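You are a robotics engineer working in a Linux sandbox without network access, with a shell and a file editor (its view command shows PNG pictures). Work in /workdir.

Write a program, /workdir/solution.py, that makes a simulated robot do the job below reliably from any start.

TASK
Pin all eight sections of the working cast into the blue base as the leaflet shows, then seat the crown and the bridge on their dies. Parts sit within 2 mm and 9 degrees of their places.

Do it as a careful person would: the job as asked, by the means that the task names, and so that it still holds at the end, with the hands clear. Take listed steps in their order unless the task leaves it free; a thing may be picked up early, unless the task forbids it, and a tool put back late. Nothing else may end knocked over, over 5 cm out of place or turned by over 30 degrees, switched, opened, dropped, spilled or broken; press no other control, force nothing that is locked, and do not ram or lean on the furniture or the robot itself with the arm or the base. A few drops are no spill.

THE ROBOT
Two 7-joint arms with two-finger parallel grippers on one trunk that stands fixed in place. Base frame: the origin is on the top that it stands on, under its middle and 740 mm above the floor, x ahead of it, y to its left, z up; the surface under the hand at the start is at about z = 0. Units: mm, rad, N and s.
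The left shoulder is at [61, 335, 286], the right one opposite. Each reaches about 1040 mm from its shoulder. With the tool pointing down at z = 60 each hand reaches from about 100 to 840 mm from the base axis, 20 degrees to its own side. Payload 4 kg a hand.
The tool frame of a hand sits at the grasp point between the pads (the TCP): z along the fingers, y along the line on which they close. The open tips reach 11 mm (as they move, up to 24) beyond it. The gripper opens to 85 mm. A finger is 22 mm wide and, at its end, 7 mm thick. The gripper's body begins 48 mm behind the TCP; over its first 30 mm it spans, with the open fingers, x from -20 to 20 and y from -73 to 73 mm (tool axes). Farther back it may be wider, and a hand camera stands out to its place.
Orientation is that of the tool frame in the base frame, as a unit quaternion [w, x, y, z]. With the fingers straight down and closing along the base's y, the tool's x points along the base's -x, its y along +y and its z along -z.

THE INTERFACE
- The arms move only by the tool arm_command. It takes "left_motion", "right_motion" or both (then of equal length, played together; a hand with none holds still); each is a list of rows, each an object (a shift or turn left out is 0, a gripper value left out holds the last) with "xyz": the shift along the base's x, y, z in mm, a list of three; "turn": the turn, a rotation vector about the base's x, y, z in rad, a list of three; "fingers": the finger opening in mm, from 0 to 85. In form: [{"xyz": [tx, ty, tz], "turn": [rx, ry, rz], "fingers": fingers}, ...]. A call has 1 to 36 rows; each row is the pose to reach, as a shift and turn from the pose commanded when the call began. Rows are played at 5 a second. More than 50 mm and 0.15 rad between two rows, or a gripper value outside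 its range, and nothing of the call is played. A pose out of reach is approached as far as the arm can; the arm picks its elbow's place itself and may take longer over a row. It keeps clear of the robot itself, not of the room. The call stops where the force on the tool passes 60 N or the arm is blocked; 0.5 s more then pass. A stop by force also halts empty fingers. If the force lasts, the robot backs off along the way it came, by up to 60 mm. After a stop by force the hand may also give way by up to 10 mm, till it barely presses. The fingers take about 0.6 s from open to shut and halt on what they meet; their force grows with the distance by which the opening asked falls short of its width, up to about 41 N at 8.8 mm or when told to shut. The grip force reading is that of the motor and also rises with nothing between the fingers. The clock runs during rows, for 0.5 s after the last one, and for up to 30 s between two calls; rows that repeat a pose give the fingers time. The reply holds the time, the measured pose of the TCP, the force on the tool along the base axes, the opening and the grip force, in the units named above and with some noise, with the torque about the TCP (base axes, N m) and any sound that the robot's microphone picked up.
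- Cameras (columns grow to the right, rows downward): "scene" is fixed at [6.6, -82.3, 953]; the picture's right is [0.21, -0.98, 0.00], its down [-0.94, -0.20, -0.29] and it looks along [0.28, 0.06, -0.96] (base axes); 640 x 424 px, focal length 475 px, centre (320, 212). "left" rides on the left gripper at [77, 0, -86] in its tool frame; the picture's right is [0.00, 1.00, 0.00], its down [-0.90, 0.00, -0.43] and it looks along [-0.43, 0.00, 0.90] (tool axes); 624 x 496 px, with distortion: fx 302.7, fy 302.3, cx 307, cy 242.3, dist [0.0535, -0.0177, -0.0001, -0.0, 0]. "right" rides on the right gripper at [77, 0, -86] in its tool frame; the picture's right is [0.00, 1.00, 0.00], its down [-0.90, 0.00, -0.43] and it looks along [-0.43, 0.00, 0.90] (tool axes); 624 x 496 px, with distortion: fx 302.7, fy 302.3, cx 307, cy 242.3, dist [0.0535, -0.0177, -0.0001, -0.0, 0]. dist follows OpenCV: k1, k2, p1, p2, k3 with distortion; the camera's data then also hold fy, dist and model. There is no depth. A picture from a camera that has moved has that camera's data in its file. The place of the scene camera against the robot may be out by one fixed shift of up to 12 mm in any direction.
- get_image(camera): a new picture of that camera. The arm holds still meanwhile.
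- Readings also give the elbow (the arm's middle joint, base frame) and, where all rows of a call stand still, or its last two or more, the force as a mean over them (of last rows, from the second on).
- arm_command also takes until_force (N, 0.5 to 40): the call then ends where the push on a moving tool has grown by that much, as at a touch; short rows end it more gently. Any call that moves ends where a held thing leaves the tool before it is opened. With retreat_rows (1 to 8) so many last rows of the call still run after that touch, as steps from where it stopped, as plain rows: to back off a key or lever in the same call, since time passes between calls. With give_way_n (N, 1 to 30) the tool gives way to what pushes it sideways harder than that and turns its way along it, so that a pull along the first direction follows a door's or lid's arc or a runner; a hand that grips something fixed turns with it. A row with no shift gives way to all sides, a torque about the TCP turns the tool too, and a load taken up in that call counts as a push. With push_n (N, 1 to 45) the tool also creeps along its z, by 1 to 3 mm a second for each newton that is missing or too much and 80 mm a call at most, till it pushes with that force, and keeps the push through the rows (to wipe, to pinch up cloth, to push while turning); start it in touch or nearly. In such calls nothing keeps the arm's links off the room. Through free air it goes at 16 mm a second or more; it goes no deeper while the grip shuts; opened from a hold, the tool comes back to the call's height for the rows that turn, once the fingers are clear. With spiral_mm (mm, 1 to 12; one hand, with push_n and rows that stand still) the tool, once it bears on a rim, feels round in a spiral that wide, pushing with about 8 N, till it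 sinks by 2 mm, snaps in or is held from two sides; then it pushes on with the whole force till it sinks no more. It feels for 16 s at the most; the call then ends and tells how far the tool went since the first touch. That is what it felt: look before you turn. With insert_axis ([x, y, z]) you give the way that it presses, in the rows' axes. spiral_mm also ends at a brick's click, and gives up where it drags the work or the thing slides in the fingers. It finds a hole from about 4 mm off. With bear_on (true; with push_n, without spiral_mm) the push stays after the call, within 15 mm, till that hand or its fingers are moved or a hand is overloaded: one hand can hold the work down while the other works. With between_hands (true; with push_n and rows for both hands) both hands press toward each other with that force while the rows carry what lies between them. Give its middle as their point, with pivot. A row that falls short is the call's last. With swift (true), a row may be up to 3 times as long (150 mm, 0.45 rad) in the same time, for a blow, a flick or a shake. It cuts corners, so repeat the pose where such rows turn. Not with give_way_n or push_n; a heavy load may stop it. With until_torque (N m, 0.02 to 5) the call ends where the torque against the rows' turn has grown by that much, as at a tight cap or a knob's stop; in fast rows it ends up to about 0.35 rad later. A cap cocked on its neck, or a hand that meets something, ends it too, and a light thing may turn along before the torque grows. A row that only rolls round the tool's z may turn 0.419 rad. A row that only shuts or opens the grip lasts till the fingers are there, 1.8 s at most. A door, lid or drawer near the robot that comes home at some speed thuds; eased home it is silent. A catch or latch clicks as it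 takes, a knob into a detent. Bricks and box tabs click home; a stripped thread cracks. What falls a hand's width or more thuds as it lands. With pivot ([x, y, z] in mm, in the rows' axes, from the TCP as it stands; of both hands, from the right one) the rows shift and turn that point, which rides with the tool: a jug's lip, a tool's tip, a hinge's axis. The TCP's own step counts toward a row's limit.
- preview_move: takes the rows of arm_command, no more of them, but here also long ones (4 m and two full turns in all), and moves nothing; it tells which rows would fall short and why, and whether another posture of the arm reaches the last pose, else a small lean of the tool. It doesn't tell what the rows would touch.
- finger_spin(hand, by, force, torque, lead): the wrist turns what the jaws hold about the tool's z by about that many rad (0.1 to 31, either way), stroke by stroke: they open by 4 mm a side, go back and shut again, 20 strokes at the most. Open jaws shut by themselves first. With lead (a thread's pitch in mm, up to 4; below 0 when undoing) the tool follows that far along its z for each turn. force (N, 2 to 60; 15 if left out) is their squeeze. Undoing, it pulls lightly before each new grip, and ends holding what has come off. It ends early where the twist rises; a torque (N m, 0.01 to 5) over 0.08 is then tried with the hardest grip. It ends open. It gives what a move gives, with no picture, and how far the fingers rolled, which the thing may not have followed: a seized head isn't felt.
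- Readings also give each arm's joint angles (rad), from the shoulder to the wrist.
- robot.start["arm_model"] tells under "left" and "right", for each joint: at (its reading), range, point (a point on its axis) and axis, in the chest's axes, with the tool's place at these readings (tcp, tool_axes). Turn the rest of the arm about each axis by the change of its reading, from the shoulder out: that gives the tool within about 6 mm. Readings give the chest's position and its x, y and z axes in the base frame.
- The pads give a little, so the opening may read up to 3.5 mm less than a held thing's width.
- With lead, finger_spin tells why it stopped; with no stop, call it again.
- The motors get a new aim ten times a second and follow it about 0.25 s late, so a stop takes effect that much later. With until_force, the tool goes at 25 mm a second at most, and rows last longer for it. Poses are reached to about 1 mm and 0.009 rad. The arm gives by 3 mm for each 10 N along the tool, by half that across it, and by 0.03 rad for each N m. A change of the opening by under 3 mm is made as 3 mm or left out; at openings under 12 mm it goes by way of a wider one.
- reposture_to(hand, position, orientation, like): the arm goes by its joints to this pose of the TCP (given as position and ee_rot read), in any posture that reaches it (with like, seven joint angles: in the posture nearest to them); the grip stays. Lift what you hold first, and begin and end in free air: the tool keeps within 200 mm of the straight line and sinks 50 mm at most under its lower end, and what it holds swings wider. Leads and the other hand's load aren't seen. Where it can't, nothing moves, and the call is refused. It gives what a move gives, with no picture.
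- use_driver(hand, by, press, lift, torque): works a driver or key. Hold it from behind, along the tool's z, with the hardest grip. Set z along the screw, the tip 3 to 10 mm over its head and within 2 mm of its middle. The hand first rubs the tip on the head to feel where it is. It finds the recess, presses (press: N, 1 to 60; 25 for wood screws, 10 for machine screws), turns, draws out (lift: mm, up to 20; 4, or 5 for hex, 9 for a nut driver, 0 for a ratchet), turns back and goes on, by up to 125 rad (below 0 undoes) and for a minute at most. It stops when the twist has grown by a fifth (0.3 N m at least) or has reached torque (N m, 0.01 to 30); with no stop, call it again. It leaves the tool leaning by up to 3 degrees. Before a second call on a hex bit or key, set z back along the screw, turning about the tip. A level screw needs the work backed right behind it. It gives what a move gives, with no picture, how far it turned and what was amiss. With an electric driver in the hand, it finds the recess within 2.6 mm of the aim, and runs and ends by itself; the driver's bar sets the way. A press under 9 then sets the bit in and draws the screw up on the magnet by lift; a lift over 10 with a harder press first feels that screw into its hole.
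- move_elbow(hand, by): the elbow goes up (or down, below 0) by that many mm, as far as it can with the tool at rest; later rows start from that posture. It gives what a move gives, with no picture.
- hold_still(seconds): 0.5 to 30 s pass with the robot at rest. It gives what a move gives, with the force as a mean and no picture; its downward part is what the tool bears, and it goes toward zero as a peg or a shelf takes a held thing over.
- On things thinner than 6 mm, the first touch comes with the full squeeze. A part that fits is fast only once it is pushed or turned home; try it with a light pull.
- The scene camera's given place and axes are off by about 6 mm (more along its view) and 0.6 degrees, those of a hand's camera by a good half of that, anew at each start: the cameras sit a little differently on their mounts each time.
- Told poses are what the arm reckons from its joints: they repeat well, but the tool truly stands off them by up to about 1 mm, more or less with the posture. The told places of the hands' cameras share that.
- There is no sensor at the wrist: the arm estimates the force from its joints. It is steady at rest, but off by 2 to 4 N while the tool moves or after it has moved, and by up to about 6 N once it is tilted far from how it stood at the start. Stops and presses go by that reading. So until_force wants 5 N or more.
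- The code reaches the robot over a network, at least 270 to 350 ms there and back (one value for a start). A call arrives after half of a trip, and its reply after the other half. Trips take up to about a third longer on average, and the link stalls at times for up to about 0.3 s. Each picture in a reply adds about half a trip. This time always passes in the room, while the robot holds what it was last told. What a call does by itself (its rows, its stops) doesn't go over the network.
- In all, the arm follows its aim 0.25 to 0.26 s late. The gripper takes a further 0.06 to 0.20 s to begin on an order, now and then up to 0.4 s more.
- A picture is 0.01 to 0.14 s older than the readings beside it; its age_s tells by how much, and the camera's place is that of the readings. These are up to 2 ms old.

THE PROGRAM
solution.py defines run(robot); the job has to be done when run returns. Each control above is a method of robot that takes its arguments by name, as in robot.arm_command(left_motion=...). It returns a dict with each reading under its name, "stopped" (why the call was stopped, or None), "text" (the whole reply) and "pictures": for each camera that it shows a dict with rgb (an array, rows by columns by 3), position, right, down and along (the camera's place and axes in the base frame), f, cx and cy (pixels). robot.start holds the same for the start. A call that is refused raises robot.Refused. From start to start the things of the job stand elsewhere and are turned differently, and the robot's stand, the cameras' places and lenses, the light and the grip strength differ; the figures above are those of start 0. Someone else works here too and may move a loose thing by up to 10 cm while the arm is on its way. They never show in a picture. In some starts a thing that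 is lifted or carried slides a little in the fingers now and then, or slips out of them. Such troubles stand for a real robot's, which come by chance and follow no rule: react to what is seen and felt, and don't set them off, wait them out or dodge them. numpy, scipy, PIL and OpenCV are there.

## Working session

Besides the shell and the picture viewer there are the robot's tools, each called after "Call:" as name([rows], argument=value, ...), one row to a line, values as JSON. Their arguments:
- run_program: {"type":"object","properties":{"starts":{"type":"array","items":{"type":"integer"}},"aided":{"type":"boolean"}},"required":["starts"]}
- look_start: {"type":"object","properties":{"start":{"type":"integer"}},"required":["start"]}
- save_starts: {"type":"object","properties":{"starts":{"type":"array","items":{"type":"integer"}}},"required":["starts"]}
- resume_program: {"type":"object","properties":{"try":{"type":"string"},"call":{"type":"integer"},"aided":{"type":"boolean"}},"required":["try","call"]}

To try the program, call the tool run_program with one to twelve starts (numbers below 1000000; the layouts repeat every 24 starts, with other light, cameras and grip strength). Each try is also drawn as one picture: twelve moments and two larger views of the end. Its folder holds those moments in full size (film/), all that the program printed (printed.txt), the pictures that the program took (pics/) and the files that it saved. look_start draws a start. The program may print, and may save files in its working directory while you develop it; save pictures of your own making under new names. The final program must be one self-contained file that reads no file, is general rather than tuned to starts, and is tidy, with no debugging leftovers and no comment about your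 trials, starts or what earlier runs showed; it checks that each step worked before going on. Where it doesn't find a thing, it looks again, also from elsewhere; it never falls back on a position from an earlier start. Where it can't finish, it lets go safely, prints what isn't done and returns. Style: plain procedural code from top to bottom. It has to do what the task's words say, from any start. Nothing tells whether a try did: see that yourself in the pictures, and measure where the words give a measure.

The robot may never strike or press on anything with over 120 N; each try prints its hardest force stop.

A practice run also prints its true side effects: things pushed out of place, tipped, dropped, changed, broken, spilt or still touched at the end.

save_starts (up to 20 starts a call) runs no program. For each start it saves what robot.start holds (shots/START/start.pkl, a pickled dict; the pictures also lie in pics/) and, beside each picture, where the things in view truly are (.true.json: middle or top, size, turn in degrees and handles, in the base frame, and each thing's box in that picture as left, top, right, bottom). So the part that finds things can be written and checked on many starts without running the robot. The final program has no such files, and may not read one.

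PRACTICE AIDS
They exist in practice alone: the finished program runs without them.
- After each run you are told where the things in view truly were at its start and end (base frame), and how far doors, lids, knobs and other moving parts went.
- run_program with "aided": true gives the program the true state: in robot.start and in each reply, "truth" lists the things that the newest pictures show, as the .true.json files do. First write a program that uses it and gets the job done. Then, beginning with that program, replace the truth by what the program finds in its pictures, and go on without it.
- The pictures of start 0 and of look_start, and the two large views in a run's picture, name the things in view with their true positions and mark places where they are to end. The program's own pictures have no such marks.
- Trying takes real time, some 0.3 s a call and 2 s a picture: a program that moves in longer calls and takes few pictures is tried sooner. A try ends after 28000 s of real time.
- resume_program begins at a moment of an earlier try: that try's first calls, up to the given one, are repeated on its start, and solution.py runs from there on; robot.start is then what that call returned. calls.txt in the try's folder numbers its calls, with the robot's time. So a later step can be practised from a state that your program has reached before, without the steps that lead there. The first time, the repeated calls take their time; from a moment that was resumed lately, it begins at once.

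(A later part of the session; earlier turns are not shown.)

```bash
cd /workdir && cat src/c_vision.py src/c_z_loose.py
```

```text
# ---------------------------------------------------------------- pictures

def look(hand):
    """Takes a picture with the hand's camera."""
    return make_view(hand, state.robot.get_image(camera=hand)['pictures'][hand])


def camera_pose(picture):
    pose = shift(*picture['position'])
    pose[:3, :3] = Rotation.from_matrix(np.transpose([picture[k] for k in ('right', 'down', 'along')])).as_matrix()
    return pose


def make_view(hand, picture):
    """A picture with its camera's pose, which is tied to the tool's so that both share one frame."""
    pose = camera_pose(picture) @ inverse(state.mount[hand])
    pose[:3, 3] = tool(hand)[:3, 3]
    view = SimpleNamespace(
        hand=hand, rgb=picture['rgb'].astype(np.float32), tool=pose, mount=pose @ state.mount[hand],
        camera=pose @ state.mount[hand] @ nudge(state.camera_fix.get(hand, np.zeros(6))), dist=picture['dist'],
        focal=np.array([picture['f'], picture['fy']]), centre=np.array([picture['cx'], picture['cy']]))
    view.shade = shades(view.rgb)
    view.free = np.ones(view.rgb.shape[:2], np.float32)
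    for body in finger_shapes(finger_gap(hand)):
        hull = cv2.convexHull(project(view, moved(view.tool, body)).astype(np.int32))
        cv2.fillConvexPoly(view.free, hull, 0)
    view.free = cv2.erode(view.free, np.ones((7, 7) if hand in state.camera_fix else (21, 21)))
    return view


def finger_shapes(gap):
    """Convex bodies, in the tool's frame, that cover the gripper as its camera sees it."""
    bodies = [box((0, 0, -62), (42, 150, 26))]
    for side in 1, -1:
        tip = box((0, side * (gap / 2 + 3.7), tip_reach(gap) - 19), (22, 7.4, 38))
        link = box((0, side * (gap / 2 + 10), tip_reach(gap) - 24), (15, 10, 34))
        knuckle = box((0, side * (gap / 4 + 32), -45), (38, 52, 40))
        bodies += [tip, np.vstack([link, knuckle])]
    return bodies


def tip_reach(gap):
    """How far the fingertips stand beyond the tool's centre point."""
    return np.sqrt(57.2 ** 2 - (gap / 2 - 5.5) ** 2) - 33.2


def project(view, points, camera=None):
    """The pixels at which points show."""
    seen = moved(inverse(view.camera if camera is None else camera), points)
    flat = seen[..., :2] / np.maximum(seen[..., 2:], 1)
    square = np.minimum((flat ** 2).sum(-1, keepdims=True), 3)
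    return flat * (1 + view.dist[0] * square + view.dist[1] * square ** 2) * view.focal + view.centre


def sample(image, pixels):
    pixels = np.asarray(pixels, np.float32)
    flat = pixels.reshape(len(pixels), -1, 2)
    values = cv2.remap(image, flat[..., 0], flat[..., 1], cv2.INTER_LINEAR)
    return values.reshape(pixels.shape[:-1] + image.shape[2:])


def shades(rgb):
    """Maps from 0 to 1 of the shades that matter, judged against the light grey table."""
    logs = np.log(cv2.GaussianBlur(rgb, (0, 0), 0.7) + 12)
    light = logs.mean(2)
    bright = light > np.percentile(light, 70)
    warm = logs[..., 0] - logs[..., 2]
    warm -= np.median(warm[bright])
    light -= np.median(light[bright])
    spot = cv2.morphologyEx(light, cv2.MORPH_BLACKHAT, np.ones((9, 9)))
    tint = cv2.morphologyEx(cv2.GaussianBlur(np.maximum(warm, 0), (0, 0), 1), cv2.MORPH_TOPHAT, np.ones((41, 41)))
    return {'blue': np.clip((-warm - 0.08) / 0.2, 0, 1) * (light > -0.9),
            'yellow': np.clip((warm - 0.2) / 0.4, 0, 1) * (logs[..., 0] - logs[..., 1] < 0.75),
            'ivory': np.clip(tint / 0.1, 0, 1) * (warm < 0.35),
            'dark': np.clip((-light - 0.35) / 0.4, 0, 1),
            'spot': np.clip(spot / 0.4, 0, 1)}


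# ---------------------------------------------------------------- finding things roughly
# A pattern is a list of layers. A layer names a shade and a height, and holds points
# of the thing's own frame with weights: above zero where the shade should show.

def layer(shade, z, points, inside, weight=1.0):
    return shade, z, points, weight * (inside / max(inside.sum(), 1) - ~inside / (~inside).sum())


def under(points, name, margin, but=None):
    """Which points of the base's or a holder's plan lie within a margin of the parts on it."""
    covered = np.zeros(len(points), bool)
    for part in parts_on(name):
        if part.name != but:
            covered |= KDTree(moved(fitting(part, name), part.skin)[:, :2]).query(points)[0] < margin
    return covered


def open_marks():
    """The base's dots and those of its holes that are still open."""
    filled = [hole for part in parts_on('base') for hole in part.on_teeth]
    return np.vstack([DOTS] + [place for hole, place in HOLES.items() if hole not in filled])


def base_pattern():
    points = lattice(56, 56)
    points = points[np.hypot(*points.T) < 57]
    depth = np.array([cv2.pointPolygonTest(BASE_RIM, tuple(p), True) for p in points])
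    covered, yellow = under(points, 'base', 5), under(points, 'base', 1)
    top = points[(depth > 3) & ~covered]
    spots = (np.abs(top[:, None] - open_marks()[:, :2]) <= 2).all(2).any(1)
    pattern = [layer('blue', BASE_TOP - 5, points[~covered], depth[~covered] > 0),
               layer('spot', BASE_TOP, top, spots, 0.7 * (1 - covered[depth > 0].mean()) ** 2)]
    return pattern + [layer('yellow', BASE_TOP + 10, points, yellow, 3 * yellow.mean())] * bool(yellow.any())


def holder_pattern(name):
    points = lattice(85, 55)
    top = (np.abs(points) < (71, 42)).all(1)
    covered, yellow = under(points, name, 1), under(points, name, 1, but='bridge')
    pattern = [layer('dark', HOLDER_TOP - 8, points[~covered], top[~covered])]
    return pattern + [layer('yellow', HOLDER_TOP + 10, points[top], yellow[top])] * bool(yellow.any())


def leaflet_pattern():
    """Rows across the leaflet's sloping face, with the spans of its coloured pictures."""
    rows = [('blue', 240, [(-172, -90)]), ('blue', 205, [(-162, -100)]), ('blue', 115, [(-20, 24)]),
            ('blue', 98, [(-20, 18), (92, 170)]), ('blue', 68, [(110, 152)]),
            ('yellow', 72, [(-22, 24), (98, 110), (153, 166)]), ('yellow', 40, [(115, 146)]),
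            ('dark', 25, [(-28, 28)])]
    x = np.arange(-200.0, 201, 3)
    return [layer(shade, up * np.cos(LEAFLET_LEAN), np.c_[x, np.full(len(x), up * np.sin(LEAFLET_LEAN))],
                  np.any([(x >= a) & (x <= b) for a, b in spans], 0)) for shade, up, spans in rows]


def match(views, pattern, middle, radius, cell, yaws, avoid=()):
    """Slides and turns a pattern over the table. Gives the best score (1 at most) and pose."""
    pad = int(max(np.hypot(*points.T).max() for _, _, points, _ in pattern) / cell) + 2
    steps = np.arange(-int(radius / cell) - pad, int(radius / cell) + pad + 1) * cell
    grid = np.stack(np.meshgrid(middle[0] + steps, middle[1] + steps, [0], indexing='ij'), -1)[:, :, 0]
    maps = []
    for shade, z, _, _ in pattern:
        total = count = 0
        for view in views:
            pixels = project(view, grid + (0, 0, z))
            free = sample(view.free, pixels)
            total, count = total + free * (sample(view.shade[shade], pixels) - 0.5), count + free
        maps.append(cv2.GaussianBlur(total / np.maximum(count, 1), (0, 0), 0.8))
    places = grid[pad:-pad, pad:-pad, :2]
    barred = sum(9.0 * (np.linalg.norm(places - pose[:2, 3], axis=2) < 70) for pose in avoid)
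    best = -np.inf, None
    for yaw in yaws:
        score = -barred
        for image, (_, _, points, weights) in zip(maps, pattern):
            kernel = np.zeros((2 * pad + 1, 2 * pad + 1), np.float32)
            cells = pad + np.round(points @ turn(z=yaw)[:2, :2].T / cell).astype(int)
            np.add.at(kernel, tuple(cells.T), weights)
            score = score + cv2.matchTemplate(image, kernel, cv2.TM_CCORR)
        at = np.unravel_index(score.argmax(), score.shape)
        if score[at] > best[0]:
            best = score[at], level(*places[at], 0, yaw)
    return 2 * best[0] / sum(np.abs(weights).sum() for *_, weights in pattern), best[1]


def fan(pose, degrees, step=1.5):
    return yaw_of(pose) + np.radians(np.arange(-degrees, degrees + 0.01, step))


def search(views, pattern, doubt=9, avoid=()):
    """Looks for a pattern all over the table; its first guess of the turn may be doubt degrees out."""
    _, rough = match(views, pattern, (250, 0), 620, 5, np.radians(np.arange(0, 360, 6)), avoid)
    return match(views, pattern, rough[:2, 3], 15, 1.5, fan(rough, doubt))


# ---------------------------------------------------------------- measuring things

def hidden(points, eye, body):
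    """Which points lie in a body or behind it."""
    planes = ConvexHull(body).equations
    near, far = planes[:, :3] @ eye + planes[:, 3] - 1e-3, points @ planes[:, :3].T + planes[:, 3] - 1e-3
    crossing = near / (near - far + 1e-12)
    enter = np.where(near > 0, np.where(far < 0, crossing, 2), 0).max(1)
    return enter <= np.where((near < 0) & (far > 0), crossing, 1).min(1)


def outline(view, pose, bodies, hiding=(), step=1.5):
    """Points on the visible outlines of a thing's bodies, and their normals in the picture."""
    placed = [moved(pose, body) for body in bodies]
    points, normals, owners = [], [], []
    for number, body in enumerate(placed):
        pixels = project(view, body)
        order = cv2.convexHull(pixels.astype(np.float32), returnPoints=False)[:, 0]
        sides = np.roll(pixels[order], -1, 0) - pixels[order]
        lengths = np.linalg.norm(sides, axis=1) + 1e-9
        ends = np.cumsum(lengths)
        run = np.arange(step / 2, ends[-1], max(step, ends[-1] / 250))
        side = np.searchsorted(ends, run)
        rest = ((ends[side] - run) / lengths[side])[:, None]
        points.append(body[order[side]] * rest + body[np.roll(order, -1)[side]] * (1 - rest))
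        normals.append((sides[:, ::-1] * (1, -1) / lengths[:, None])[side])
        owners += [number] * len(run)
    points, normals, owners = np.vstack(points), np.vstack(normals), np.array(owners)
    pixels = project(view, points)
    shown = sample(view.free, pixels) > 0.99
    for number, body in enumerate(placed + list(hiding)):
        corners = project(view, body)
        near = shown & (owners != number) & ((pixels > corners.min(0) - 1) & (pixels < corners.max(0) + 1)).all(1)
        if near.any():
            shown[near] = ~hidden(points[near], view.camera[:3, 3], body)
    return moved(inverse(pose), points[shown]), normals[shown]


def edges(view, pixels, normals, reach):
    """Where along each normal the colour changes most steeply, and how clear that edge is, from 0 to 1."""
    steps = np.arange(-reach - 1.5, reach + 1.51, 0.25)
    profile = sample(view.rgb, pixels[:, None] + normals[:, None] * steps[:, None])
    change, steps = np.linalg.norm(profile[:, :-6] - profile[:, 6:], axis=2), steps[3:-3]
    peak = (change * np.exp(-0.35 * (steps / reach) ** 2)).argmax(1)
    height = change[np.arange(len(peak)), peak]
    weight = np.maximum(change - 0.6 * height[:, None], 0) * (np.abs(steps - steps[peak, None]) <= 1.5)
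    clear = np.clip(height / (7 + 0.08 * profile.mean((1, 2))) - 1, 0, 1)
    return (weight * steps).sum(1) / (weight.sum(1) + 1e-9), clear


def fit_outline(views, pose, doubt, bodies, hiding=(), reaches=(4, 2, 1.5)):
    """Moves a thing till its outlines lie on the edges in the pictures.

    doubt tells how far its pose may be out along and about its own axes. Gives the
    new pose and the share of the outlines that then lies on an edge.
    """
    change, doubt = np.zeros(6), np.array(doubt, float)
    for reach in reaches:
        now, traced = pose @ nudge(change * doubt), []
        for view in views:
            points, normals = outline(view, now, bodies, hiding)
            if len(points) >= 8:
                pixels = project(view, moved(now, points))
                offsets, clear = edges(view, pixels, normals, reach)
                traced.append((view, points, normals, pixels + normals * offsets[:, None], clear))
        if not traced:
            return pose, 0.0
        weights = np.concatenate([clear for *_, clear in traced])

        def misses(change):
            trial = pose @ nudge(change * doubt)
            return np.concatenate([((project(view, moved(trial, points)) - found) * normals).sum(1)
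                                   for view, points, normals, found, _ in traced])

        def residuals(change):
            miss = misses(change)
            return np.r_[weights * miss / np.hypot(1, miss / (0.3 * reach)), change]

        change = least_squares(residuals, change, max_nfev=12).x
    return pose @ nudge(change * doubt), np.mean((np.abs(misses(change)) < 0.7) * weights)


def base_marks(view, base):
    """The dots and open holes that show whole: their places on the base and their pixels."""
    patch = np.stack(np.meshgrid(*[np.arange(-6, 6.1, 0.25)] * 2, [0]), -1)[:, :, 0]
    red, green, blue = view.rgb.transpose(2, 0, 1) + 4
    # The dots are told by their hue, which shadows leave alone; the holes by their darkness.
    tones = [green / red, blue / green, (green / blue) ** 1.5] + [green + blue - 7] * len(HOLES)
    places, pixels = [], []
    for mark, tone in zip(open_marks(), tones):
        grid = project(view, moved(base, patch + mark))
        values = sample(tone, grid)
        ink = np.clip((0.7 - values / (np.percentile(values, 60) + 1e-3)) / 0.35, 0, 1)
        labels = cv2.connectedComponents((ink > 0).astype(np.uint8))[1]
        blob = (labels == labels[24, 24]) & (ink > 0)
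        ring = (cv2.dilate(blob.astype(np.uint8), np.ones((7, 7))) > 0) & ~blob
        colours = sample(view.rgb, grid)[ring]
        if (8 < blob.sum() / 16 < 30 and sample(view.free, grid)[ring].min() > 0.99
                and np.mean(colours[:, 2] < 0.85 * colours[:, 0]) < 0.03):
            places.append(mark)
            pixels.append(np.average(grid[blob], 0, ink[blob]))
    return np.reshape(places, (-1, 3)), np.reshape(pixels, (-1, 2))


def base_seen(view, hiding=()):
    """The base's pose as one view shows it, by the parts on it, its dots and its holes.

    The base is clamped fast, but the arm's own error changes a little with its posture.
    """
    base = state.place['base']
    if parts_on('base'):
        base = fit_outline([view], base, (0.5, 0.5, 1e-3, 1e-5, 1e-5, 0.004), bodies_of('base')[1:],
                           [moved(base, SLAB), *hiding], (2.5, 1.5))[0]
    places, pixels = base_marks(view, base)
    doubt = np.array([0.3, 0.3, 0, 0, 0, 0.002])

    def residuals(change):
        return np.r_[(project(view, moved(base @ nudge(change * doubt), places)) - pixels).ravel() / 0.3, change]

    seen = base @ nudge(least_squares(residuals, np.zeros(6), loss='soft_l1').x * doubt)
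    trace('base', (inverse(state.place['base']) @ seen)[:2, 3], (inverse(base) @ seen)[:2, 3], round(np.degrees(yaw_of(state.place['base']) - yaw_of(seen)), 2), len(places))
    return seen


def locate(view, name, hiding=()):
    """Measures where the base or a holder stands; a holder may have been moved. Tells whether it showed."""
    if name == 'base':
        state.place[name] = base_seen(view, hiding)
        return True
    last, pattern = at_height(state.place[name], 0), holder_pattern(name)
    others = [state.place[other] for other in HOLDERS if other != name]
    _, rough = match([view], pattern, last[:2, 3], 130, 4, fan(last, 45, 5), others)
    _, rough = match([view], pattern, rough[:2, 3], 9, 1, fan(rough, 6))
    doubt = (2, 2, 1.5 * (1.001 - view.tool[2, 2] ** 2), 1e-5, 1e-5, 0.02)  # a slanting view mixes up height and place
    fits = [fit_outline([view], pose, doubt, bodies_of(name), all_bodies(but=name) + list(hiding), (5, 2.5, 1.5))
            for pose in (last, rough)]
    pose, share = fits[1] if fits[1][1] > fits[0][1] + 0.05 else fits[0]
    trace('locate', name, (inverse(last) @ pose)[:3, 3], round(np.degrees(yaw_of(pose) - yaw_of(last)), 2), round(fits[0][1], 2), round(fits[1][1], 2))
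    if share > 0.45:
        state.place[name] = pose
    return share > 0.45


def contrast(view, poses, bodies, hiding=()):
    """For poses that are turned alike: how well a thing's outlines there part different colours."""
    points, normals = outline(view, poses[len(poses) // 2], bodies, hiding)
    if len(points) < 8:
        return np.zeros(len(poses))
    pixels = project(view, np.array([moved(pose, points) for pose in poses]))
    step = np.log((sample(view.rgb, pixels - 1.3 * normals) + 12) / (sample(view.rgb, pixels + 1.3 * normals) + 12))
    light = step.mean(2)
    strength = np.linalg.norm(step - light[..., None], axis=2) / 0.25 + np.abs(light) / 1.5
    return (strength / (strength + 1)).mean(1)


def fit_held(view, part, held):
    """The pose of a part between the fingers, in the tool's frame, from where it was thought to be.

    One picture hardly shows how deep the part sits, so that is left as it was. The less square
    the grip, the more the part may have turned.
    """
    pads = shift(z=tip_reach(finger_gap(view.hand)) - 5)
    bodies = [moved(inverse(pads) @ held, body) for body in part.bodies + part.pins]
    slides = np.arange(-8, 8.1, 0.4)
    best = -np.inf, None
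    for lean in np.radians(np.arange(-24, 25, 3)):
        poses = [view.tool @ pads @ shift(x=slide) @ turn(y=lean) for slide in slides]
        scores = contrast(view, poses, bodies) - 0.05 * np.tanh(np.hypot(slides / 2.5, lean / 0.12)) - 0.4 * lean ** 2
        if scores.max() > best[0]:
            best = scores.max(), poses[scores.argmax()]
    askew = 0.06 * (1 - abs(held[1, 1] * held[2, 2]))
    doubt = (1, 0.2 + 5 * askew, 0.05, 0.002 + askew, 0.02, 0.01 + askew)
    pose, share = fit_outline([view], best[1], doubt, bodies, reaches=(2.5, 1.5))
    seen = inverse(view.tool) @ pose @ inverse(pads) @ held
    trace('held', (seen - held)[:3, 3], np.degrees(rotation_vector(seen @ inverse(held))), round(best[0], 2), round(share, 2))
    return seen


def sitting(views, part, name):
    """How much better a part's outlines fit if it is home than if it stands proud or is missing."""
    hiding = all_bodies()
    shares = [fit_outline(views, shift(z=z) @ home(part, name), (0.2, 0.2, 0.3, 0.005, 0.005, 0.02),
                          part.bodies, hiding, (2, 1.5))[1] for z in (0, 3, 5, 7, 9)]
    trace('sitting', part.name, len(views), np.array(shares))
    return shares[0] - max(0.33, *shares[1:])


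def fit_camera(views):
    """Finds how the camera sits on its mount, and the base's pose, from views of the base.

    Gives both and the typical miss in pixels, or None if too few marks showed.
    """
    base, marked = state.place['base'], []
    for view in views:
        _, seen = match([view], base_pattern(), base[:2, 3], 18, 1, fan(base, 3, 1))
        places, pixels = base_marks(view, seen @ shift(z=BASE_TOP))
        if len(places) >= 3:
            marked.append((view, places, pixels))
    if len(marked) < 3:
        return None
    doubt = np.r_[[5] * 3, [0.01] * 3, 10, 10, 0.2, 1e-4, 1e-4, 0.05, ([0.2] * 3 + [0.001] * 3) * len(marked)]

    def misses(change):
        fix, offset, *jitters = (change * doubt).reshape(-1, 6)
        return np.vstack([project(view, moved(base @ nudge(offset), places), view.mount @ nudge(fix + jitter))
                          - pixels for (view, places, pixels), jitter in zip(marked, jitters)]).ravel()

    change = least_squares(lambda c: np.r_[misses(c) / 0.15, c], np.zeros(len(doubt)), loss='soft_l1').x
    fix, offset = (change * doubt)[:12].reshape(2, 6)
    return fix, base @ nudge(offset), np.median(np.abs(misses(change)))



# ---------------------------------------------------------------- finding a part that lies loose

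def colour_at(view, part, points):
    """Which points show a loose part's colour, and which of them can't be judged from this view."""
    taken = (view.free < 1).astype(np.uint8)
    for name in SKIN:
        for body in bodies_of(name)[1:]:
            cv2.fillConvexPoly(taken, cv2.convexHull(project(view, moved(state.place[name], body)).astype(np.int32)), 1)
    pixels = project(view, points)
    unknown = sample(1 - cv2.dilate(taken, np.ones((7, 7))), pixels) < 1
    for body in supports():
        unknown |= hidden(points, view.camera[:3, 3], body)
    return (sample(view.shade['ivory' if part.name == 'bridge' else 'yellow'], pixels) > 0.5) & ~unknown, unknown


def stray_spots(views, part, middle):
    """Places round a middle where a part's colour shows though no part should be, likeliest first."""
    flat = middle[:2] + lattice(260, 260, 3)
    points = np.c_[flat, ground(flat) + 5]
    seen, unknown = np.reshape([colour_at(view, part, points) for view in views], (-1, 2, len(flat))).sum(0)
    x, y, _ = moved(inverse(state.place['leaflet']), points).T
    share = seen / (len(views) - unknown + 0.5) * ((y < 0) | (np.abs(x) > 260))
    share = share.reshape(int(np.sqrt(len(flat))), -1)
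    score = (cv2.GaussianBlur(share, (0, 0), 1.5) - 0.7 * cv2.GaussianBlur(share, (0, 0), 10)).ravel()
    spots = []
    while len(spots) < 3 and score.max() > 0.08:
        spots.append(points[score.argmax()])
        trace('spot', spots[-1], round(score.max(), 2))
        score[np.linalg.norm(points - spots[-1], axis=1) < 30] = 0
    return spots


def extents(view, part, spot):
    """Planes that wall in a loose part as one view shows it: normals, offsets from a spot, and which surely touch."""
    flat = lattice(40, 40, 0.5)
    seen, unknown = (mask.reshape(161, 161).astype(np.uint8) for mask in colour_at(view, part, spot + np.c_[flat, 0 * flat[:, 0]]))
    labels = cv2.connectedComponents(cv2.morphologyEx(seen, cv2.MORPH_CLOSE, np.ones((5, 5))))[1].ravel()
    votes = np.bincount(labels, np.exp(-(flat ** 2).sum(1) / 150) * (labels > 0))
    blob = labels == votes.argmax()
    if votes.max() < 20:
        return np.zeros((0, 3)), np.zeros(0), np.zeros(0, bool)
    around = np.arange(24) * np.pi / 12
    ways, ray = np.c_[np.cos(around), np.sin(around)], spot - view.camera[:3, 3]
    reach = flat[blob] @ ways.T
    cut = cv2.dilate(unknown, np.ones((7, 7))).ravel()[blob] > 0
    return np.c_[ways, -ways @ ray[:2] / ray[2]], reach.max(0) - 0.3, ~cut[reach.argmax(0)]


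def hull_of(part, bodies):
    """The outermost corners of a part's bodies and pins, taken from its centre."""
    corners = moved(inverse(part.centre), np.vstack(bodies + part.pins))
    return corners[ConvexHull(corners).vertices]


def rests(part):
    """The ways in which a part can lie on the table, as poses of its centre, lowest first."""
    faces = ConvexHull(hull_of(part, part.bodies)).equations
    poses = []
    for face in faces[np.argsort(-faces[:, 3])]:
        down, height = face[:3], -face[3]
        steady = (faces @ np.r_[height * down, 1]).max() < 0.2
        if steady and all(pose[2, :3] @ down > -0.99 for pose in poses):
            poses.append(shift(z=height))
            poses[-1][:3, :3] = Rotation.align_vectors([(0, 0, -1)], [down])[0].as_matrix()
    return poses


def rough_poses(walls, part, spot, resting):
    """Poses of a part's centre, each turned differently, in which it fills the walls; resting flat or not."""
    normals, offsets, sure = walls
    if resting:
        poses = np.array([turn(z=yaw) @ pose for pose in rests(part) for yaw in np.radians(range(0, 360, 5))])
    else:
        poses = np.array([turn(*vector) for vector in Rotation.random(20000, random_state=0).as_rotvec()])
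    corners = hull_of(part, part.bodies[:-1] if part.kind == 'die' else part.bodies)
    gaps = offsets - np.array([(normals @ pose[:3, :3] @ corners.T).max(1) for pose in poses])
    # Besides the place, the width of the blurred fringe round the part is unknown.
    slopes = np.c_[normals, np.ones(len(normals))]
    fits = gaps[:, sure] @ np.linalg.pinv(np.vstack([slopes[sure], np.diag([0.3, 0.3, 0.3, 3])]))[:, :-4].T
    misses = gaps - fits @ slopes.T
    costs = np.log1p(np.where(sure, misses, np.maximum(misses, 0)) ** 2).mean(1)
    places = spot + fits[:, :3]
    if resting:
        levels = poses[:, 2, 3:] + [0, *[body[:, 2].max() for body in supports()]]
        z = levels[np.arange(len(poses)), np.abs(levels - places[:, 2:]).argmin(1)]
        costs += 0.01 * (z - places[:, 2]) ** 2 + 0.2 * np.log(poses[:, 2, 3])
        places[:, 2] = z
    poses[:, :3, 3] = places
    found = []
    while len(found) < 12:
        found.append(poses[costs.argmin()])
        costs[(poses[:, :3, :3] * found[-1][:3, :3]).sum((1, 2)) > 1 + 2 * np.cos(0.45)] = np.inf
    return found


def hollow(views, part, pose):
    """How much darker it is inside the openings of an upturned cap than on their rims."""
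    rings = [np.vstack([moved(inverse(part.seat) @ at_tooth(tooth), loft((*size * TEETH[abs(tooth) - 1, 3:5], CAP_RIM + 1, 0), power=3.7))
                        for tooth in part.on_teeth]) for size in (0.78, 0.55)]
    rim, inside = ([np.log(sample(view.rgb, project(view, moved(pose, ring))) + 12) for view in views] for ring in rings)
    return np.mean(rim) - np.mean(inside)


def sunk(part, pose):
    """How deep a part in this pose would reach into the table or what stands on it."""
    corners = moved(pose, np.vstack(part.bodies))
    planes = [ConvexHull(body).equations for body in supports()] + [np.array([(0, 0, 1, 0)])]
    return max(-(corners @ faces[:, :3].T + faces[:, 3]).max(1).min() for faces in planes)


def fit_loose(views, part, pose, doubt, reaches=(4, 2.5, 1.5)):
    """Like fit_outline for a loose part, with the doubt given along and about the room's axes."""
    frame = shift(*centre_of(part, pose))
    own = inverse(frame) @ pose
    frame, share = fit_outline(views, frame, doubt, [moved(own, body) for body in part.bodies + part.pins],
                               all_bodies(), reaches)
    return frame @ own, share


def loose_pose(views, part, spot):
    """The likeliest pose of a loose part near a spot, or None. A pose that has proved wrong counts less."""
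    walls = [np.concatenate(lists) for lists in zip(*[extents(view, part, spot) for view in views])]
    best = 0.3, None
    for resting in (True, False) if walls and walls[2].sum() >= 12 else ():
        doubt = (2, 2, 0.3, 0.04, 0.04, 0.1) if resting else (2, 2, 2, 0.15, 0.15, 0.15)
        for rough in rough_poses(walls, part, spot, resting):
            pose, score = fit_loose(views, part, rough @ inverse(part.centre), doubt)
            score -= 0.12 * (not resting) + 0.1 * max(sunk(part, pose) - 1, 0)
            if state.misfit is not None and angle(pose, state.misfit) < 0.5:
                score -= 0.1
            if part.kind == 'cap' and pose[2, 2] < -0.8:
                score += np.clip(hollow(views, part, pose) - 0.15, -0.15, 0.15)
            best = max(best, (score, pose), key=lambda item: item[0])
    trace('LOOSE', round(best[0], 2), best[1] is not None and (centre_of(part, best[1]).round(1), round(np.degrees(np.arccos(best[1][2, 2]))), round(np.degrees(yaw_of(best[1])))))
    return best[1]
```

```bash
cd /workdir && cat src/d_motion.py src/e_job.py
```

```text
# ---------------------------------------------------------------- the arms

HANDS = 'left', 'right'
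SIDE = {'left': 1, 'right': -1}
DOWN = np.diag([-1.0, 1, -1, 1])
LOW = 92  # at this height a hand and its load clear a holder
CARRY = 136  # at this height a hand and its load clear the cast
HIGH = 380  # above everything on the table

# Balls (x, y, z, radius) in the tool's frame: those that cover the hand behind its fingertips,
# and the fuller ones that the robot keeps clear of itself.
HAND_BALLS = np.array([(0, 24, -25, 17), (0, -24, -25, 17), (0, 38, -62, 26), (0, -38, -62, 26),
                       (0, 0, -100, 42), (-45, 0, -105, 26), (82, 0, -98, 24), (62, 0, -160, 36),
                       (0, 0, -160, 46), (0, 0, -230, 50), (0, 0, -310, 60)], float)
GUARD_BALLS = np.array([(0, 32, -36, 47), (0, -32, -36, 47), (0, 0, -91, 44), (-46, 0, -109, 21), (87, 0, -95, 16),
                        (52, 0, -156, 47), (0, 0, -154, 47), (0, 0, -231, 36), (0, 0, -328, 41)], float)


def robot_rods(hand):
    """Rods (one end, other end, radius) for the camera mast, the other, parked arm, the columns and the mast's foot."""
    other = -330 * SIDE[hand]
    rods = [((-3, 0, 39), (-181, 0, 948), 23), ((60, other, 286), (105, 1.2 * other, 700), 63)]
    for y in 330, -330:
        rods += [((60, y, 0), (60, y, 150), 41), ((60, y, 190), (60, y, 286), 64)]
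    return rods + [((2, 0, 0), (2, 0, 60), 30)]


def tool(hand):
    """The measured pose of a hand."""
    pose = shift(*state.reply[hand + '_position'])
    pose[:3, :3] = Rotation.from_quat(np.roll(state.reply[hand + '_ee_rot'], -1)).as_matrix()
    return pose


def finger_gap(hand):
    return state.reply[hand + '_finger_gap']


def solve_arm(hand, goal):
    """Joint angles that reach a pose with the elbow straight up, or None."""
    upper, fore, side = 421.0, 314.5, SIDE[hand]
    x, y, z = moved(goal, (0, 0, -309.5)) - (60, 330 * side, 286)
    bend = (x * x + y * y + z * z - upper ** 2 - fore ** 2) / (2 * upper * fore)
    if abs(bend) > 0.99:
        return None
    elbow, bearing = np.arccos(bend), np.arctan2(y, x)
    shoulder = np.arctan2(np.hypot(x, y), z) - np.arctan2(fore * np.sin(elbow), upper + fore * bend)
    wrist = (turn(z=bearing) @ turn(y=shoulder + elbow)).T @ goal
    way = 1 if abs(np.arctan2(wrist[1, 2], wrist[0, 2])) < 2 else -1
    return np.array([-side * bearing, shoulder, 0, elbow, side * np.arctan2(way * wrist[1, 2], way * wrist[0, 2]),
                     way * np.arccos(wrist[2, 2].clip(-1, 1)), side * np.arctan2(-way * wrist[2, 1], way * wrist[2, 0])])


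def map_obstacles(without=None):
    """Gathers points on all that stands on the work place, for the tests of clearance."""
    points = [moved(state.place[name], SKIN[name]) for name in SKIN] + [moved(state.place['leaflet'], LEAFLET_FOOT)]
    points += [moved(home(part, name), part.skin) for name in SKIN for part in parts_on(name) if part is not without]
    state.obstacles = KDTree(np.vstack(points))


def clearance(hand, pose):
    """How far the hand, behind its fingertips, stays from the things and from the robot itself."""
    balls = moved(pose, HAND_BALLS[:, :3])
    on_leaflet = moved(inverse(state.place['leaflet']), balls)
    off_leaflet = np.max([on_leaflet @ (0, -np.cos(LEAFLET_LEAN), np.sin(LEAFLET_LEAN)),
                          np.abs(on_leaflet[:, 0]) - 210, balls[:, 2] - 255], 0) - 15
    off_things = state.obstacles.query(balls, distance_upper_bound=80)[0]
    room = np.min([balls[:, 2] - 2, off_leaflet, off_things - 2] - HAND_BALLS[:, 3])
    balls = moved(pose, GUARD_BALLS[:, :3])
    for one, other, radius in robot_rods(hand):
        rod = np.subtract(other, one)
        nearest = one + np.clip((balls - one) @ rod / (rod @ rod), 0, 1)[:, None] * rod
        room = min(room, np.min(np.linalg.norm(balls - nearest, axis=1) - radius - GUARD_BALLS[:, 3]))
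    return room


def strain(hand, path):
    """How near a path comes to obstacles and joint limits: 0 is easy, infinity impossible."""
    worst, before = 0.0, None
    limits = state.limits[hand]
    for pose in path:
        barred = any(distance(pose, other) < 15 and angle(pose, other) < 0.2 for other in state.refused[hand])
        room = 0 if barred else clearance(hand, pose)
        joints = solve_arm(hand, pose) if room > 0 else None
        if joints is None or (before is not None and np.abs(joints - before).max() > 2):
            return np.inf
        spare = np.minimum(joints - limits[:, 0], limits[:, 1] - joints)
        if spare.min() < 0.015:
            return np.inf
        tight = [1 - room / 12, 1 - spare[6] / 0.7, 1 - spare.min() / 0.06, 1 - joints[3] / 0.6]
        worst, before = max(worst, np.maximum(tight, 0).sum()), joints
    return worst


def heading(pose):
    """The turn of the line on which the fingers close."""
    return np.arctan2(pose[1, 1], pose[0, 1])


def crossing(first, last, swing, bow):
    """Poses on the way from one to another that swing round the upright by so much and bow aside by so much."""
    way = (last - first)[:2, 3]
    aside = bow * np.array([-way[1], way[0]]) / (np.linalg.norm(way) + 1)
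    last = last.copy()
    last[:3, :3] = turn(z=-swing)[:3, :3] @ last[:3, :3]
    path = []
    for share in np.linspace(0, 1, 3 + 3 * bool(bow) + int(abs(swing) / 0.8 + distance(first, last) / 90)):
        path.append(shift(*aside * np.sin(np.pi * share)) @ between(first, last, share))
        path[-1][:3, :3] = turn(z=share * swing)[:3, :3] @ path[-1][:3, :3]
    return path


def route(hand, start, goal):
    """The easiest way up, across and down from one pose to another: its strain and its poses."""
    best = np.inf, None
    short = wrapped(heading(goal) - heading(start))
    for z, bow in (CARRY, 0), (200, 0), (CARRY, 45), (CARRY, -45), (260, 0), (200, 60), (200, -60):
        detour = (z - CARRY) / 200 + abs(bow) / 120
        z = max(z, min(start[2, 3], goal[2, 3]))
        for swing in short, short - 2 * np.pi * np.sign(short):
            if best[0] > detour + 0.3:
                path = crossing(at_height(start, z), at_height(goal, z), swing, bow) + [goal]
                if bow:
                    path[0], path[-2] = (at_height(pose, max(pose[2, 3], LOW)) for pose in (start, goal))
                best = min(best, (detour + strain(hand, [start] + path), path), key=lambda item: item[0])
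    return best


def as_row(start, pose, gap=None):
    row = {'xyz': (pose - start)[:3, 3].tolist(), 'turn': rotation_vector(pose @ inverse(start)).tolist()}
    return row if gap is None else dict(row, fingers=float(gap))


def send(hand, poses, gap=None, **options):
    """Plays poses as one call. Gives why the call stopped early, or None."""
    rows = [as_row(state.aim[hand], pose, gap) for pose in poses]
    state.reply = state.robot.arm_command(**{hand + '_motion': rows}, **options)
    state.aim[hand] = poses[-1]
    trace_move(hand, poses[-1])
    return state.reply['stopped']


def steps_to(start, goal, step):
    count = max(distance(start, goal) / step, angle(start, goal) / 0.14)
    return [between(start, goal, share) for share in np.linspace(0, 1, 2 + int(count))[1:]]


def move(hand, path, step=40):
    """Moves through free air along a list of poses. Tells whether the hand got there."""
    poses = [state.aim[hand]]
    for pose in path:
        if not np.allclose(pose, poses[-1], atol=0.005):
            poses += steps_to(poses[-1], pose, step)
    poses = poses[1:] + [path[-1]]
    stopped = None
    while poses and not stopped:
        stopped, poses = send(hand, poses[:21]), poses[21:]
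    miss = distance(tool(hand), path[-1])
    # Small misses are the joints' play and average out; large ones mean that the aim has changed.
    state.aim[hand] = tool(hand) if stopped or miss > 1.5 else between(path[-1], tool(hand), 0.3)
    return not stopped and miss < 6 and angle(tool(hand), path[-1]) < 0.04


def lower(hand, goal, force=7, step=2.0):
    """Goes straight on to a pose but stops at a touch. Gives the length of the way that is left."""
    start = state.aim[hand]
    length = distance(start, goal)
    stopped = send(hand, steps_to(start, goal, max(step, length / 34)), until_force=force)
    way = (goal - start)[:3, 3] / length
    left = (goal - tool(hand))[:3, 3] @ way
    if stopped:
        state.aim[hand] = shift(*-left * way) @ goal
    return left


def fingers(hand, gap):
    if abs(gap - state.asked[hand]) > 0.1:
        state.asked[hand] = gap
        send(hand, [state.aim[hand]], gap)


def holding(hand):
    """Whether a part is between the fingers. A grip that has gone slack is first tightened."""
    while state.loaded and finger_gap(hand) < state.asked[hand] + 1.3:
        state.loaded = state.asked[hand] > 3
        fingers(hand, max(min(state.asked[hand], finger_gap(hand)) - 3.4, 0))
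    return state.loaded


def in_reach(hand, path, gap=None, final=False):
    """Asks the robot whether it can follow a path from where the hand is.

    Poses that it refuses for its own body's sake, or when no better posture is left to try, are remembered.
    """
    rows = [as_row(state.aim[hand], pose, gap) for pose in path]
    text = state.robot.preview_move(**{hand + '_motion': rows})['text']
    trace('preview', text[:200] if 'fall short' in text else 'ok')
    if final or 'body' in text:
        for numbers in re.findall(r'fall short: row ([\d, ]+)', text):
            state.refused[hand] += [path[int(number) - 1] for number in re.findall(r'\d+', numbers)]
    return 'fall short' not in text


def aloft(hand, pose):
    """An upright pose above everything, as nearly over a given one as the arm reaches."""
    shoulder = np.array([60, 330 * SIDE[hand]])
    out = pose[:2, 3] - shoulder
    place = shoulder + out * np.clip(np.linalg.norm(out), 220, 520) / np.linalg.norm(out)
    return level(*place, max(HIGH, pose[2, 3]), heading(pose) - np.pi / 2) @ DOWN


def swing_to(hand, goal):
    """Lifts the hand above everything, takes it across by its joints and lets it down to a pose."""
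    if tool(hand)[2, 3] < HIGH - 30:
        here = state.aim[hand]
        move(hand, [at_height(here, max(CARRY, here[2, 3])), aloft(hand, here)])
    over = aloft(hand, goal)
    joints = solve_arm(hand, over)
    if joints is None or tool(hand)[2, 3] < HIGH - 45:
        return False
    try:
        state.reply = state.robot.reposture_to(
            hand=hand, position=over[:3, 3].tolist(), like=joints.tolist(),
            orientation=np.roll(Rotation.from_matrix(over[:3, :3]).as_quat(), 1).tolist())
    except state.robot.Refused as why:
        trace('refused', hand, over[:3, 3], why)
        return False
    arrived = not state.reply['stopped'] and distance(tool(hand), over) < 6
    state.aim[hand] = over if arrived else tool(hand)
    trace_move(hand, over)
    if not arrived or np.allclose(goal, over):
        return arrived
    path = route(hand, over, goal)[1] if goal[2, 3] < HIGH else [goal]
    return bool(path) and in_reach(hand, path, final=True) and move(hand, path)


def park(hand):
    if SIDE[hand] * tool(hand)[1, 3] < 600:
        swing_to(hand, shift(280, 660 * SIDE[hand], HIGH) @ DOWN)


def travel(hand, goal, onward=(), gap=None):
    """Takes a hand to a pose from which it can follow an onward path, with the other hand out of the way."""
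    park('left' if hand == 'right' else 'right')
    if state.aim[hand][2, 3] < HIGH - 30 or distance(state.aim[hand], aloft(hand, goal)) < 100:
        path = route(hand, state.aim[hand], goal)[1]
        if path and in_reach(hand, path + list(onward), gap) and move(hand, path):
            return True
    return swing_to(hand, goal) and (not onward or in_reach(hand, onward, gap, final=True))


# ---------------------------------------------------------------- the survey

def survey():
    """Finds the base, the leaflet and both holders from high up. Tells whether it did."""
    views = []
    order = HANDS if tool('left')[1, 3] + tool('right')[1, 3] < 0 else HANDS[::-1]
    for x, y in (250, 170), (300, 330), (220, 150):
        for hand in order:
            over = shift(x, y * SIDE[hand], 420)
            if swing_to(hand, over @ DOWN):
                for lean in 0, 0.35:
                    move(hand, [over @ turn(y=lean) @ DOWN])
                    views.append(look(hand))
        if not views:
            continue
        found = {'base': search(views, base_pattern(), doubt=180), 'leaflet': search(views, leaflet_pattern())}
        holders = {name: search(views, holder_pattern(name)) for name in HOLDERS}
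        surer, other = sorted(holders, key=lambda name: -holders[name][0])
        found[surer] = holders[surer]
        found[other] = search(views, holder_pattern(other), avoid=[holders[surer][1]])
        trace('survey', {k: (round(float(s), 2), p[:2, 3].round(), round(np.degrees(yaw_of(p)))) for k, (s, p) in found.items()})
        if min(score for score, _ in found.values()) > 0.4:
            state.place = {name: pose for name, (_, pose) in found.items()}
            state.place['base'] = at_height(state.place['base'], BASE_TOP)
            return True
    return False


def stands(hand, point, count, rise=0):
    """Poses, well apart, from which the hand's camera has a clear view of a point."""
    poses = []
    for back, up in (0, 74), (0, 120), (70, 120), (0, 170), (140, 170):
        for yaw in np.radians(np.arange(0, 360, 30)) if len(poses) <= count else ():
            pose = level(*point[:2], max(point[2] + up + rise, up + 40), yaw) @ shift(x=-back) @ DOWN
            eye = (pose @ state.mount[hand])[:3, 3]
            blocked = not rise and any(hidden(point[None] + (0, 0, 1), eye, body)[0] for body in supports())
            if not blocked and strain(hand, [pose]) < 0.7:
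                poses.append(pose)
    poses.sort(key=lambda pose: solve_arm(hand, pose)[6])
    return [poses[round(n)] for n in np.linspace(0, len(poses) - 1, min(count, len(poses)))]


def views_from(hand, poses):
    views = []
    for pose in poses:
        if travel(hand, shift(z=max(CARRY - pose[2, 3], 0)) @ pose):
            fingers(hand, 85)
            if move(hand, [pose]):
                views.append(look(hand))
    return views


def calibrate(hand):
    """Views the base from all round to learn how the hand's camera sits. Tells whether it worked."""
    for rise in 0, 45, 90:
        if hand not in state.camera_fix:
            poses = stands(hand, state.place['base'][:3, 3], 4, rise)
            result = fit_camera(views_from(hand, [shift(z=110) @ pose for pose in poses[:1]] + poses))
            trace('calibration', hand, result and (result[0], result[1][:3, 3], np.degrees(yaw_of(result[1])), result[2]))
            if result and result[2] < 0.25:
                state.camera_fix[hand], state.place['base'] = result[:2]
    return hand in state.camera_fix


def views_round(point, rise=0):
    """Pictures of a point from three sides, taken with the busy hand if it can, and lined up on the base."""
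    map_obstacles()
    views = []
    for hand in sorted(HANDS, key=lambda hand: hand != state.busy):
        poses = stands(hand, point, 3, rise)
        if len(views) < 2 and poses and calibrate(hand):
            views += views_from(hand, poses)
            state.busy = hand
    for view in views:
        view.camera = state.place['base'] @ inverse(base_seen(view)) @ view.camera
    return views


# ---------------------------------------------------------------- choosing a grip

PLAY = 8  # the fingers open by this much more than a part's width
ASIDES = np.arange(-13.5, 13.6, 0.75)


def finger_depths(frame, middle, width):
    """How far along a frame's z open fingers can go before they touch, for each shift along its x."""
    near = state.obstacles.data[state.obstacles.query_ball_point(frame[:3, 3], 60)]
    table = np.c_[frame[:2, 3] + lattice(45, 45, 1.5), np.full(61 ** 2, -0.7)]
    x, y, z = moved(inverse(frame), np.vstack([near, table])).T
    out = np.abs(y - middle) - width / 2
    # The soft pads slide a little way past what they only brush; the fingers' backs slope outward.
    z = np.where(out > -0.3, z + 3 * np.maximum(1 - out, 0) + 2 * np.maximum(out - PLAY / 2 - 8, 0), np.inf)
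    return np.array([z[np.abs(x - aside) < 11.6].min(initial=np.inf) for aside in ASIDES])


def flush(part, grip, width):
    """A grip turned about the part's upright so that both pads lie flat on what is between them, and its width."""
    x, _, z = moved(inverse(grip), part.skin).T
    inside = part.skin[(np.abs(x) < 11) & (z < tip_reach(width))]
    trials = [shift(*inside.mean(0)) @ turn(z=yaw) @ shift(*-inside.mean(0)) @ grip for yaw in SWIVELS]
    grip = min(trials, key=lambda trial: round(np.ptp(moved(inverse(trial), inside)[:, 1]), 1))
    across = moved(inverse(grip), inside)[:, 1]
    return grip @ shift(y=(across.min() + across.max()) / 2), np.ptp(across)


def wobble(part, grip, width):
    """How much narrower a part gets between the pads by twisting a little. The squeeze would make it do so."""
    points = moved(inverse(grip), part.whole)
    points = points[(np.abs(points[:, 0]) < 11) & (points[:, 2] < tip_reach(width))]
    twisted = points @ loft((0.07, 0.07, 1, 0))[:, (0, 2, 1)].T / np.hypot(1, 0.07)
    return np.ptp(points[:, 1]) - np.ptp(twisted, axis=0).min()


def best_grip(part, frame, on_sides, source, target, may_drop):
    """The best place for the pads when the tool is turned like a frame of the part, or None.

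    Pads that don't lie on its broad sides have to reach well past the points that they press.
    Where neighbours stop the fingers, the part is let go above its target and drops home.
    """
    points = moved(inverse(frame), part.skin if on_sides else part.whole)
    middle, width, _ = pinch(points)
    past = 1 + (part.kind == 'cap') if on_sides else 7
    widest = points[np.abs(points[:, 1] - middle) > width / 2 - 0.25]
    deepest = np.minimum(finger_depths(source @ frame, middle, width) - 2, widest[:, 2].max() + past)
    options = []
    for drop in np.linspace(0, part.reach - 2.6, 4 if may_drop else 1):
        depths = finger_depths(shift(z=drop) @ target @ frame, middle, width) - (0 if drop else 1.5)
        for aside, depth in zip(ASIDES, np.minimum(deepest, depths)):
            y, span, area = pinch(points, aside, depth) if on_sides else pinch(points, aside, depth - 1, 9)
            if area > (10 if on_sides else 1) and abs(span - width) < 0.5:
                cost = 12 / np.sqrt(area + 3 * (not on_sides)) + 0.7 * drop / part.reach + 0.015 * abs(aside)
                options.append(SimpleNamespace(cost=cost, width=span, drop=drop,
                                               grip=frame @ shift(aside, y, depth - tip_reach(span))))
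    best = None
    for option in sorted(options, key=lambda option: option.cost)[:60:3]:
        if best is None or option.cost < best.cost:
            if on_sides:
                option.grip, option.width = flush(part, option.grip, option.width)
            option.wobble = max(wobble(part, option.grip, option.width) - 0.2, 0)
            option.cost += 6 * option.wobble
            best = option if best is None or option.cost < best.cost else best
    return best


def grips(part, source, target, may_drop=True, rough=False):
    """Ways to hold a part that suit two poses of it, best first. In a rough grip it may twist."""
    map_obstacles(without=part)
    lines = [(part.middle, 0, 8), (part.middle @ turn(z=np.pi / 2), 1, 8)]
    lines += [(inverse(source) @ level(*centre_of(part, source), yaw), 2, 16) for yaw in np.radians(range(0, 180 * rough, 15))]
    found = []
    for line, extra, step in lines:
        for tilt in np.radians(range(-176, 177, step)):
            frame = line @ turn(y=tilt) @ DOWN
            leans = np.arccos([-(pose @ frame)[2, 2].clip(-1, 1) for pose in (source, target)])
            grip = best_grip(part, frame, not extra, source, target, may_drop) if leans.max() < 1.25 else None
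            if grip and (rough or grip.wobble < 0.1):
                grip.cost += 2 * np.linalg.norm(leans) + extra
                found.append(grip)
    return sorted(found, key=lambda grip: grip.cost)


def plans(holds, source, target, count=4):
    """Ways to carry a part from one pose to another in one of these grips, easiest first."""
    found = []
    for hold in holds:
        if len(found) >= count and hold.cost > min(plan.cost for plan in found):
            break
        for hand in HANDS:
            for grip in hold.grip, hold.grip @ turn(z=np.pi):
                if all(np.isfinite(strain(hand, [pose @ grip])) for pose in (target, source)):
                    cost, path = route(hand, source @ grip, shift(z=hold.drop) @ target @ grip)
                    if path:
                        found.append(SimpleNamespace(cost=hold.cost + cost + 0.6 * (hand != state.busy), hand=hand,
                                                     grip=grip, width=hold.width, drop=hold.drop, path=path))
    return sorted(found, key=lambda plan: plan.cost)


def effort(holds, source, target):
    return min([plan.cost for plan in plans(holds, source, target, 1)] + [np.inf])
```

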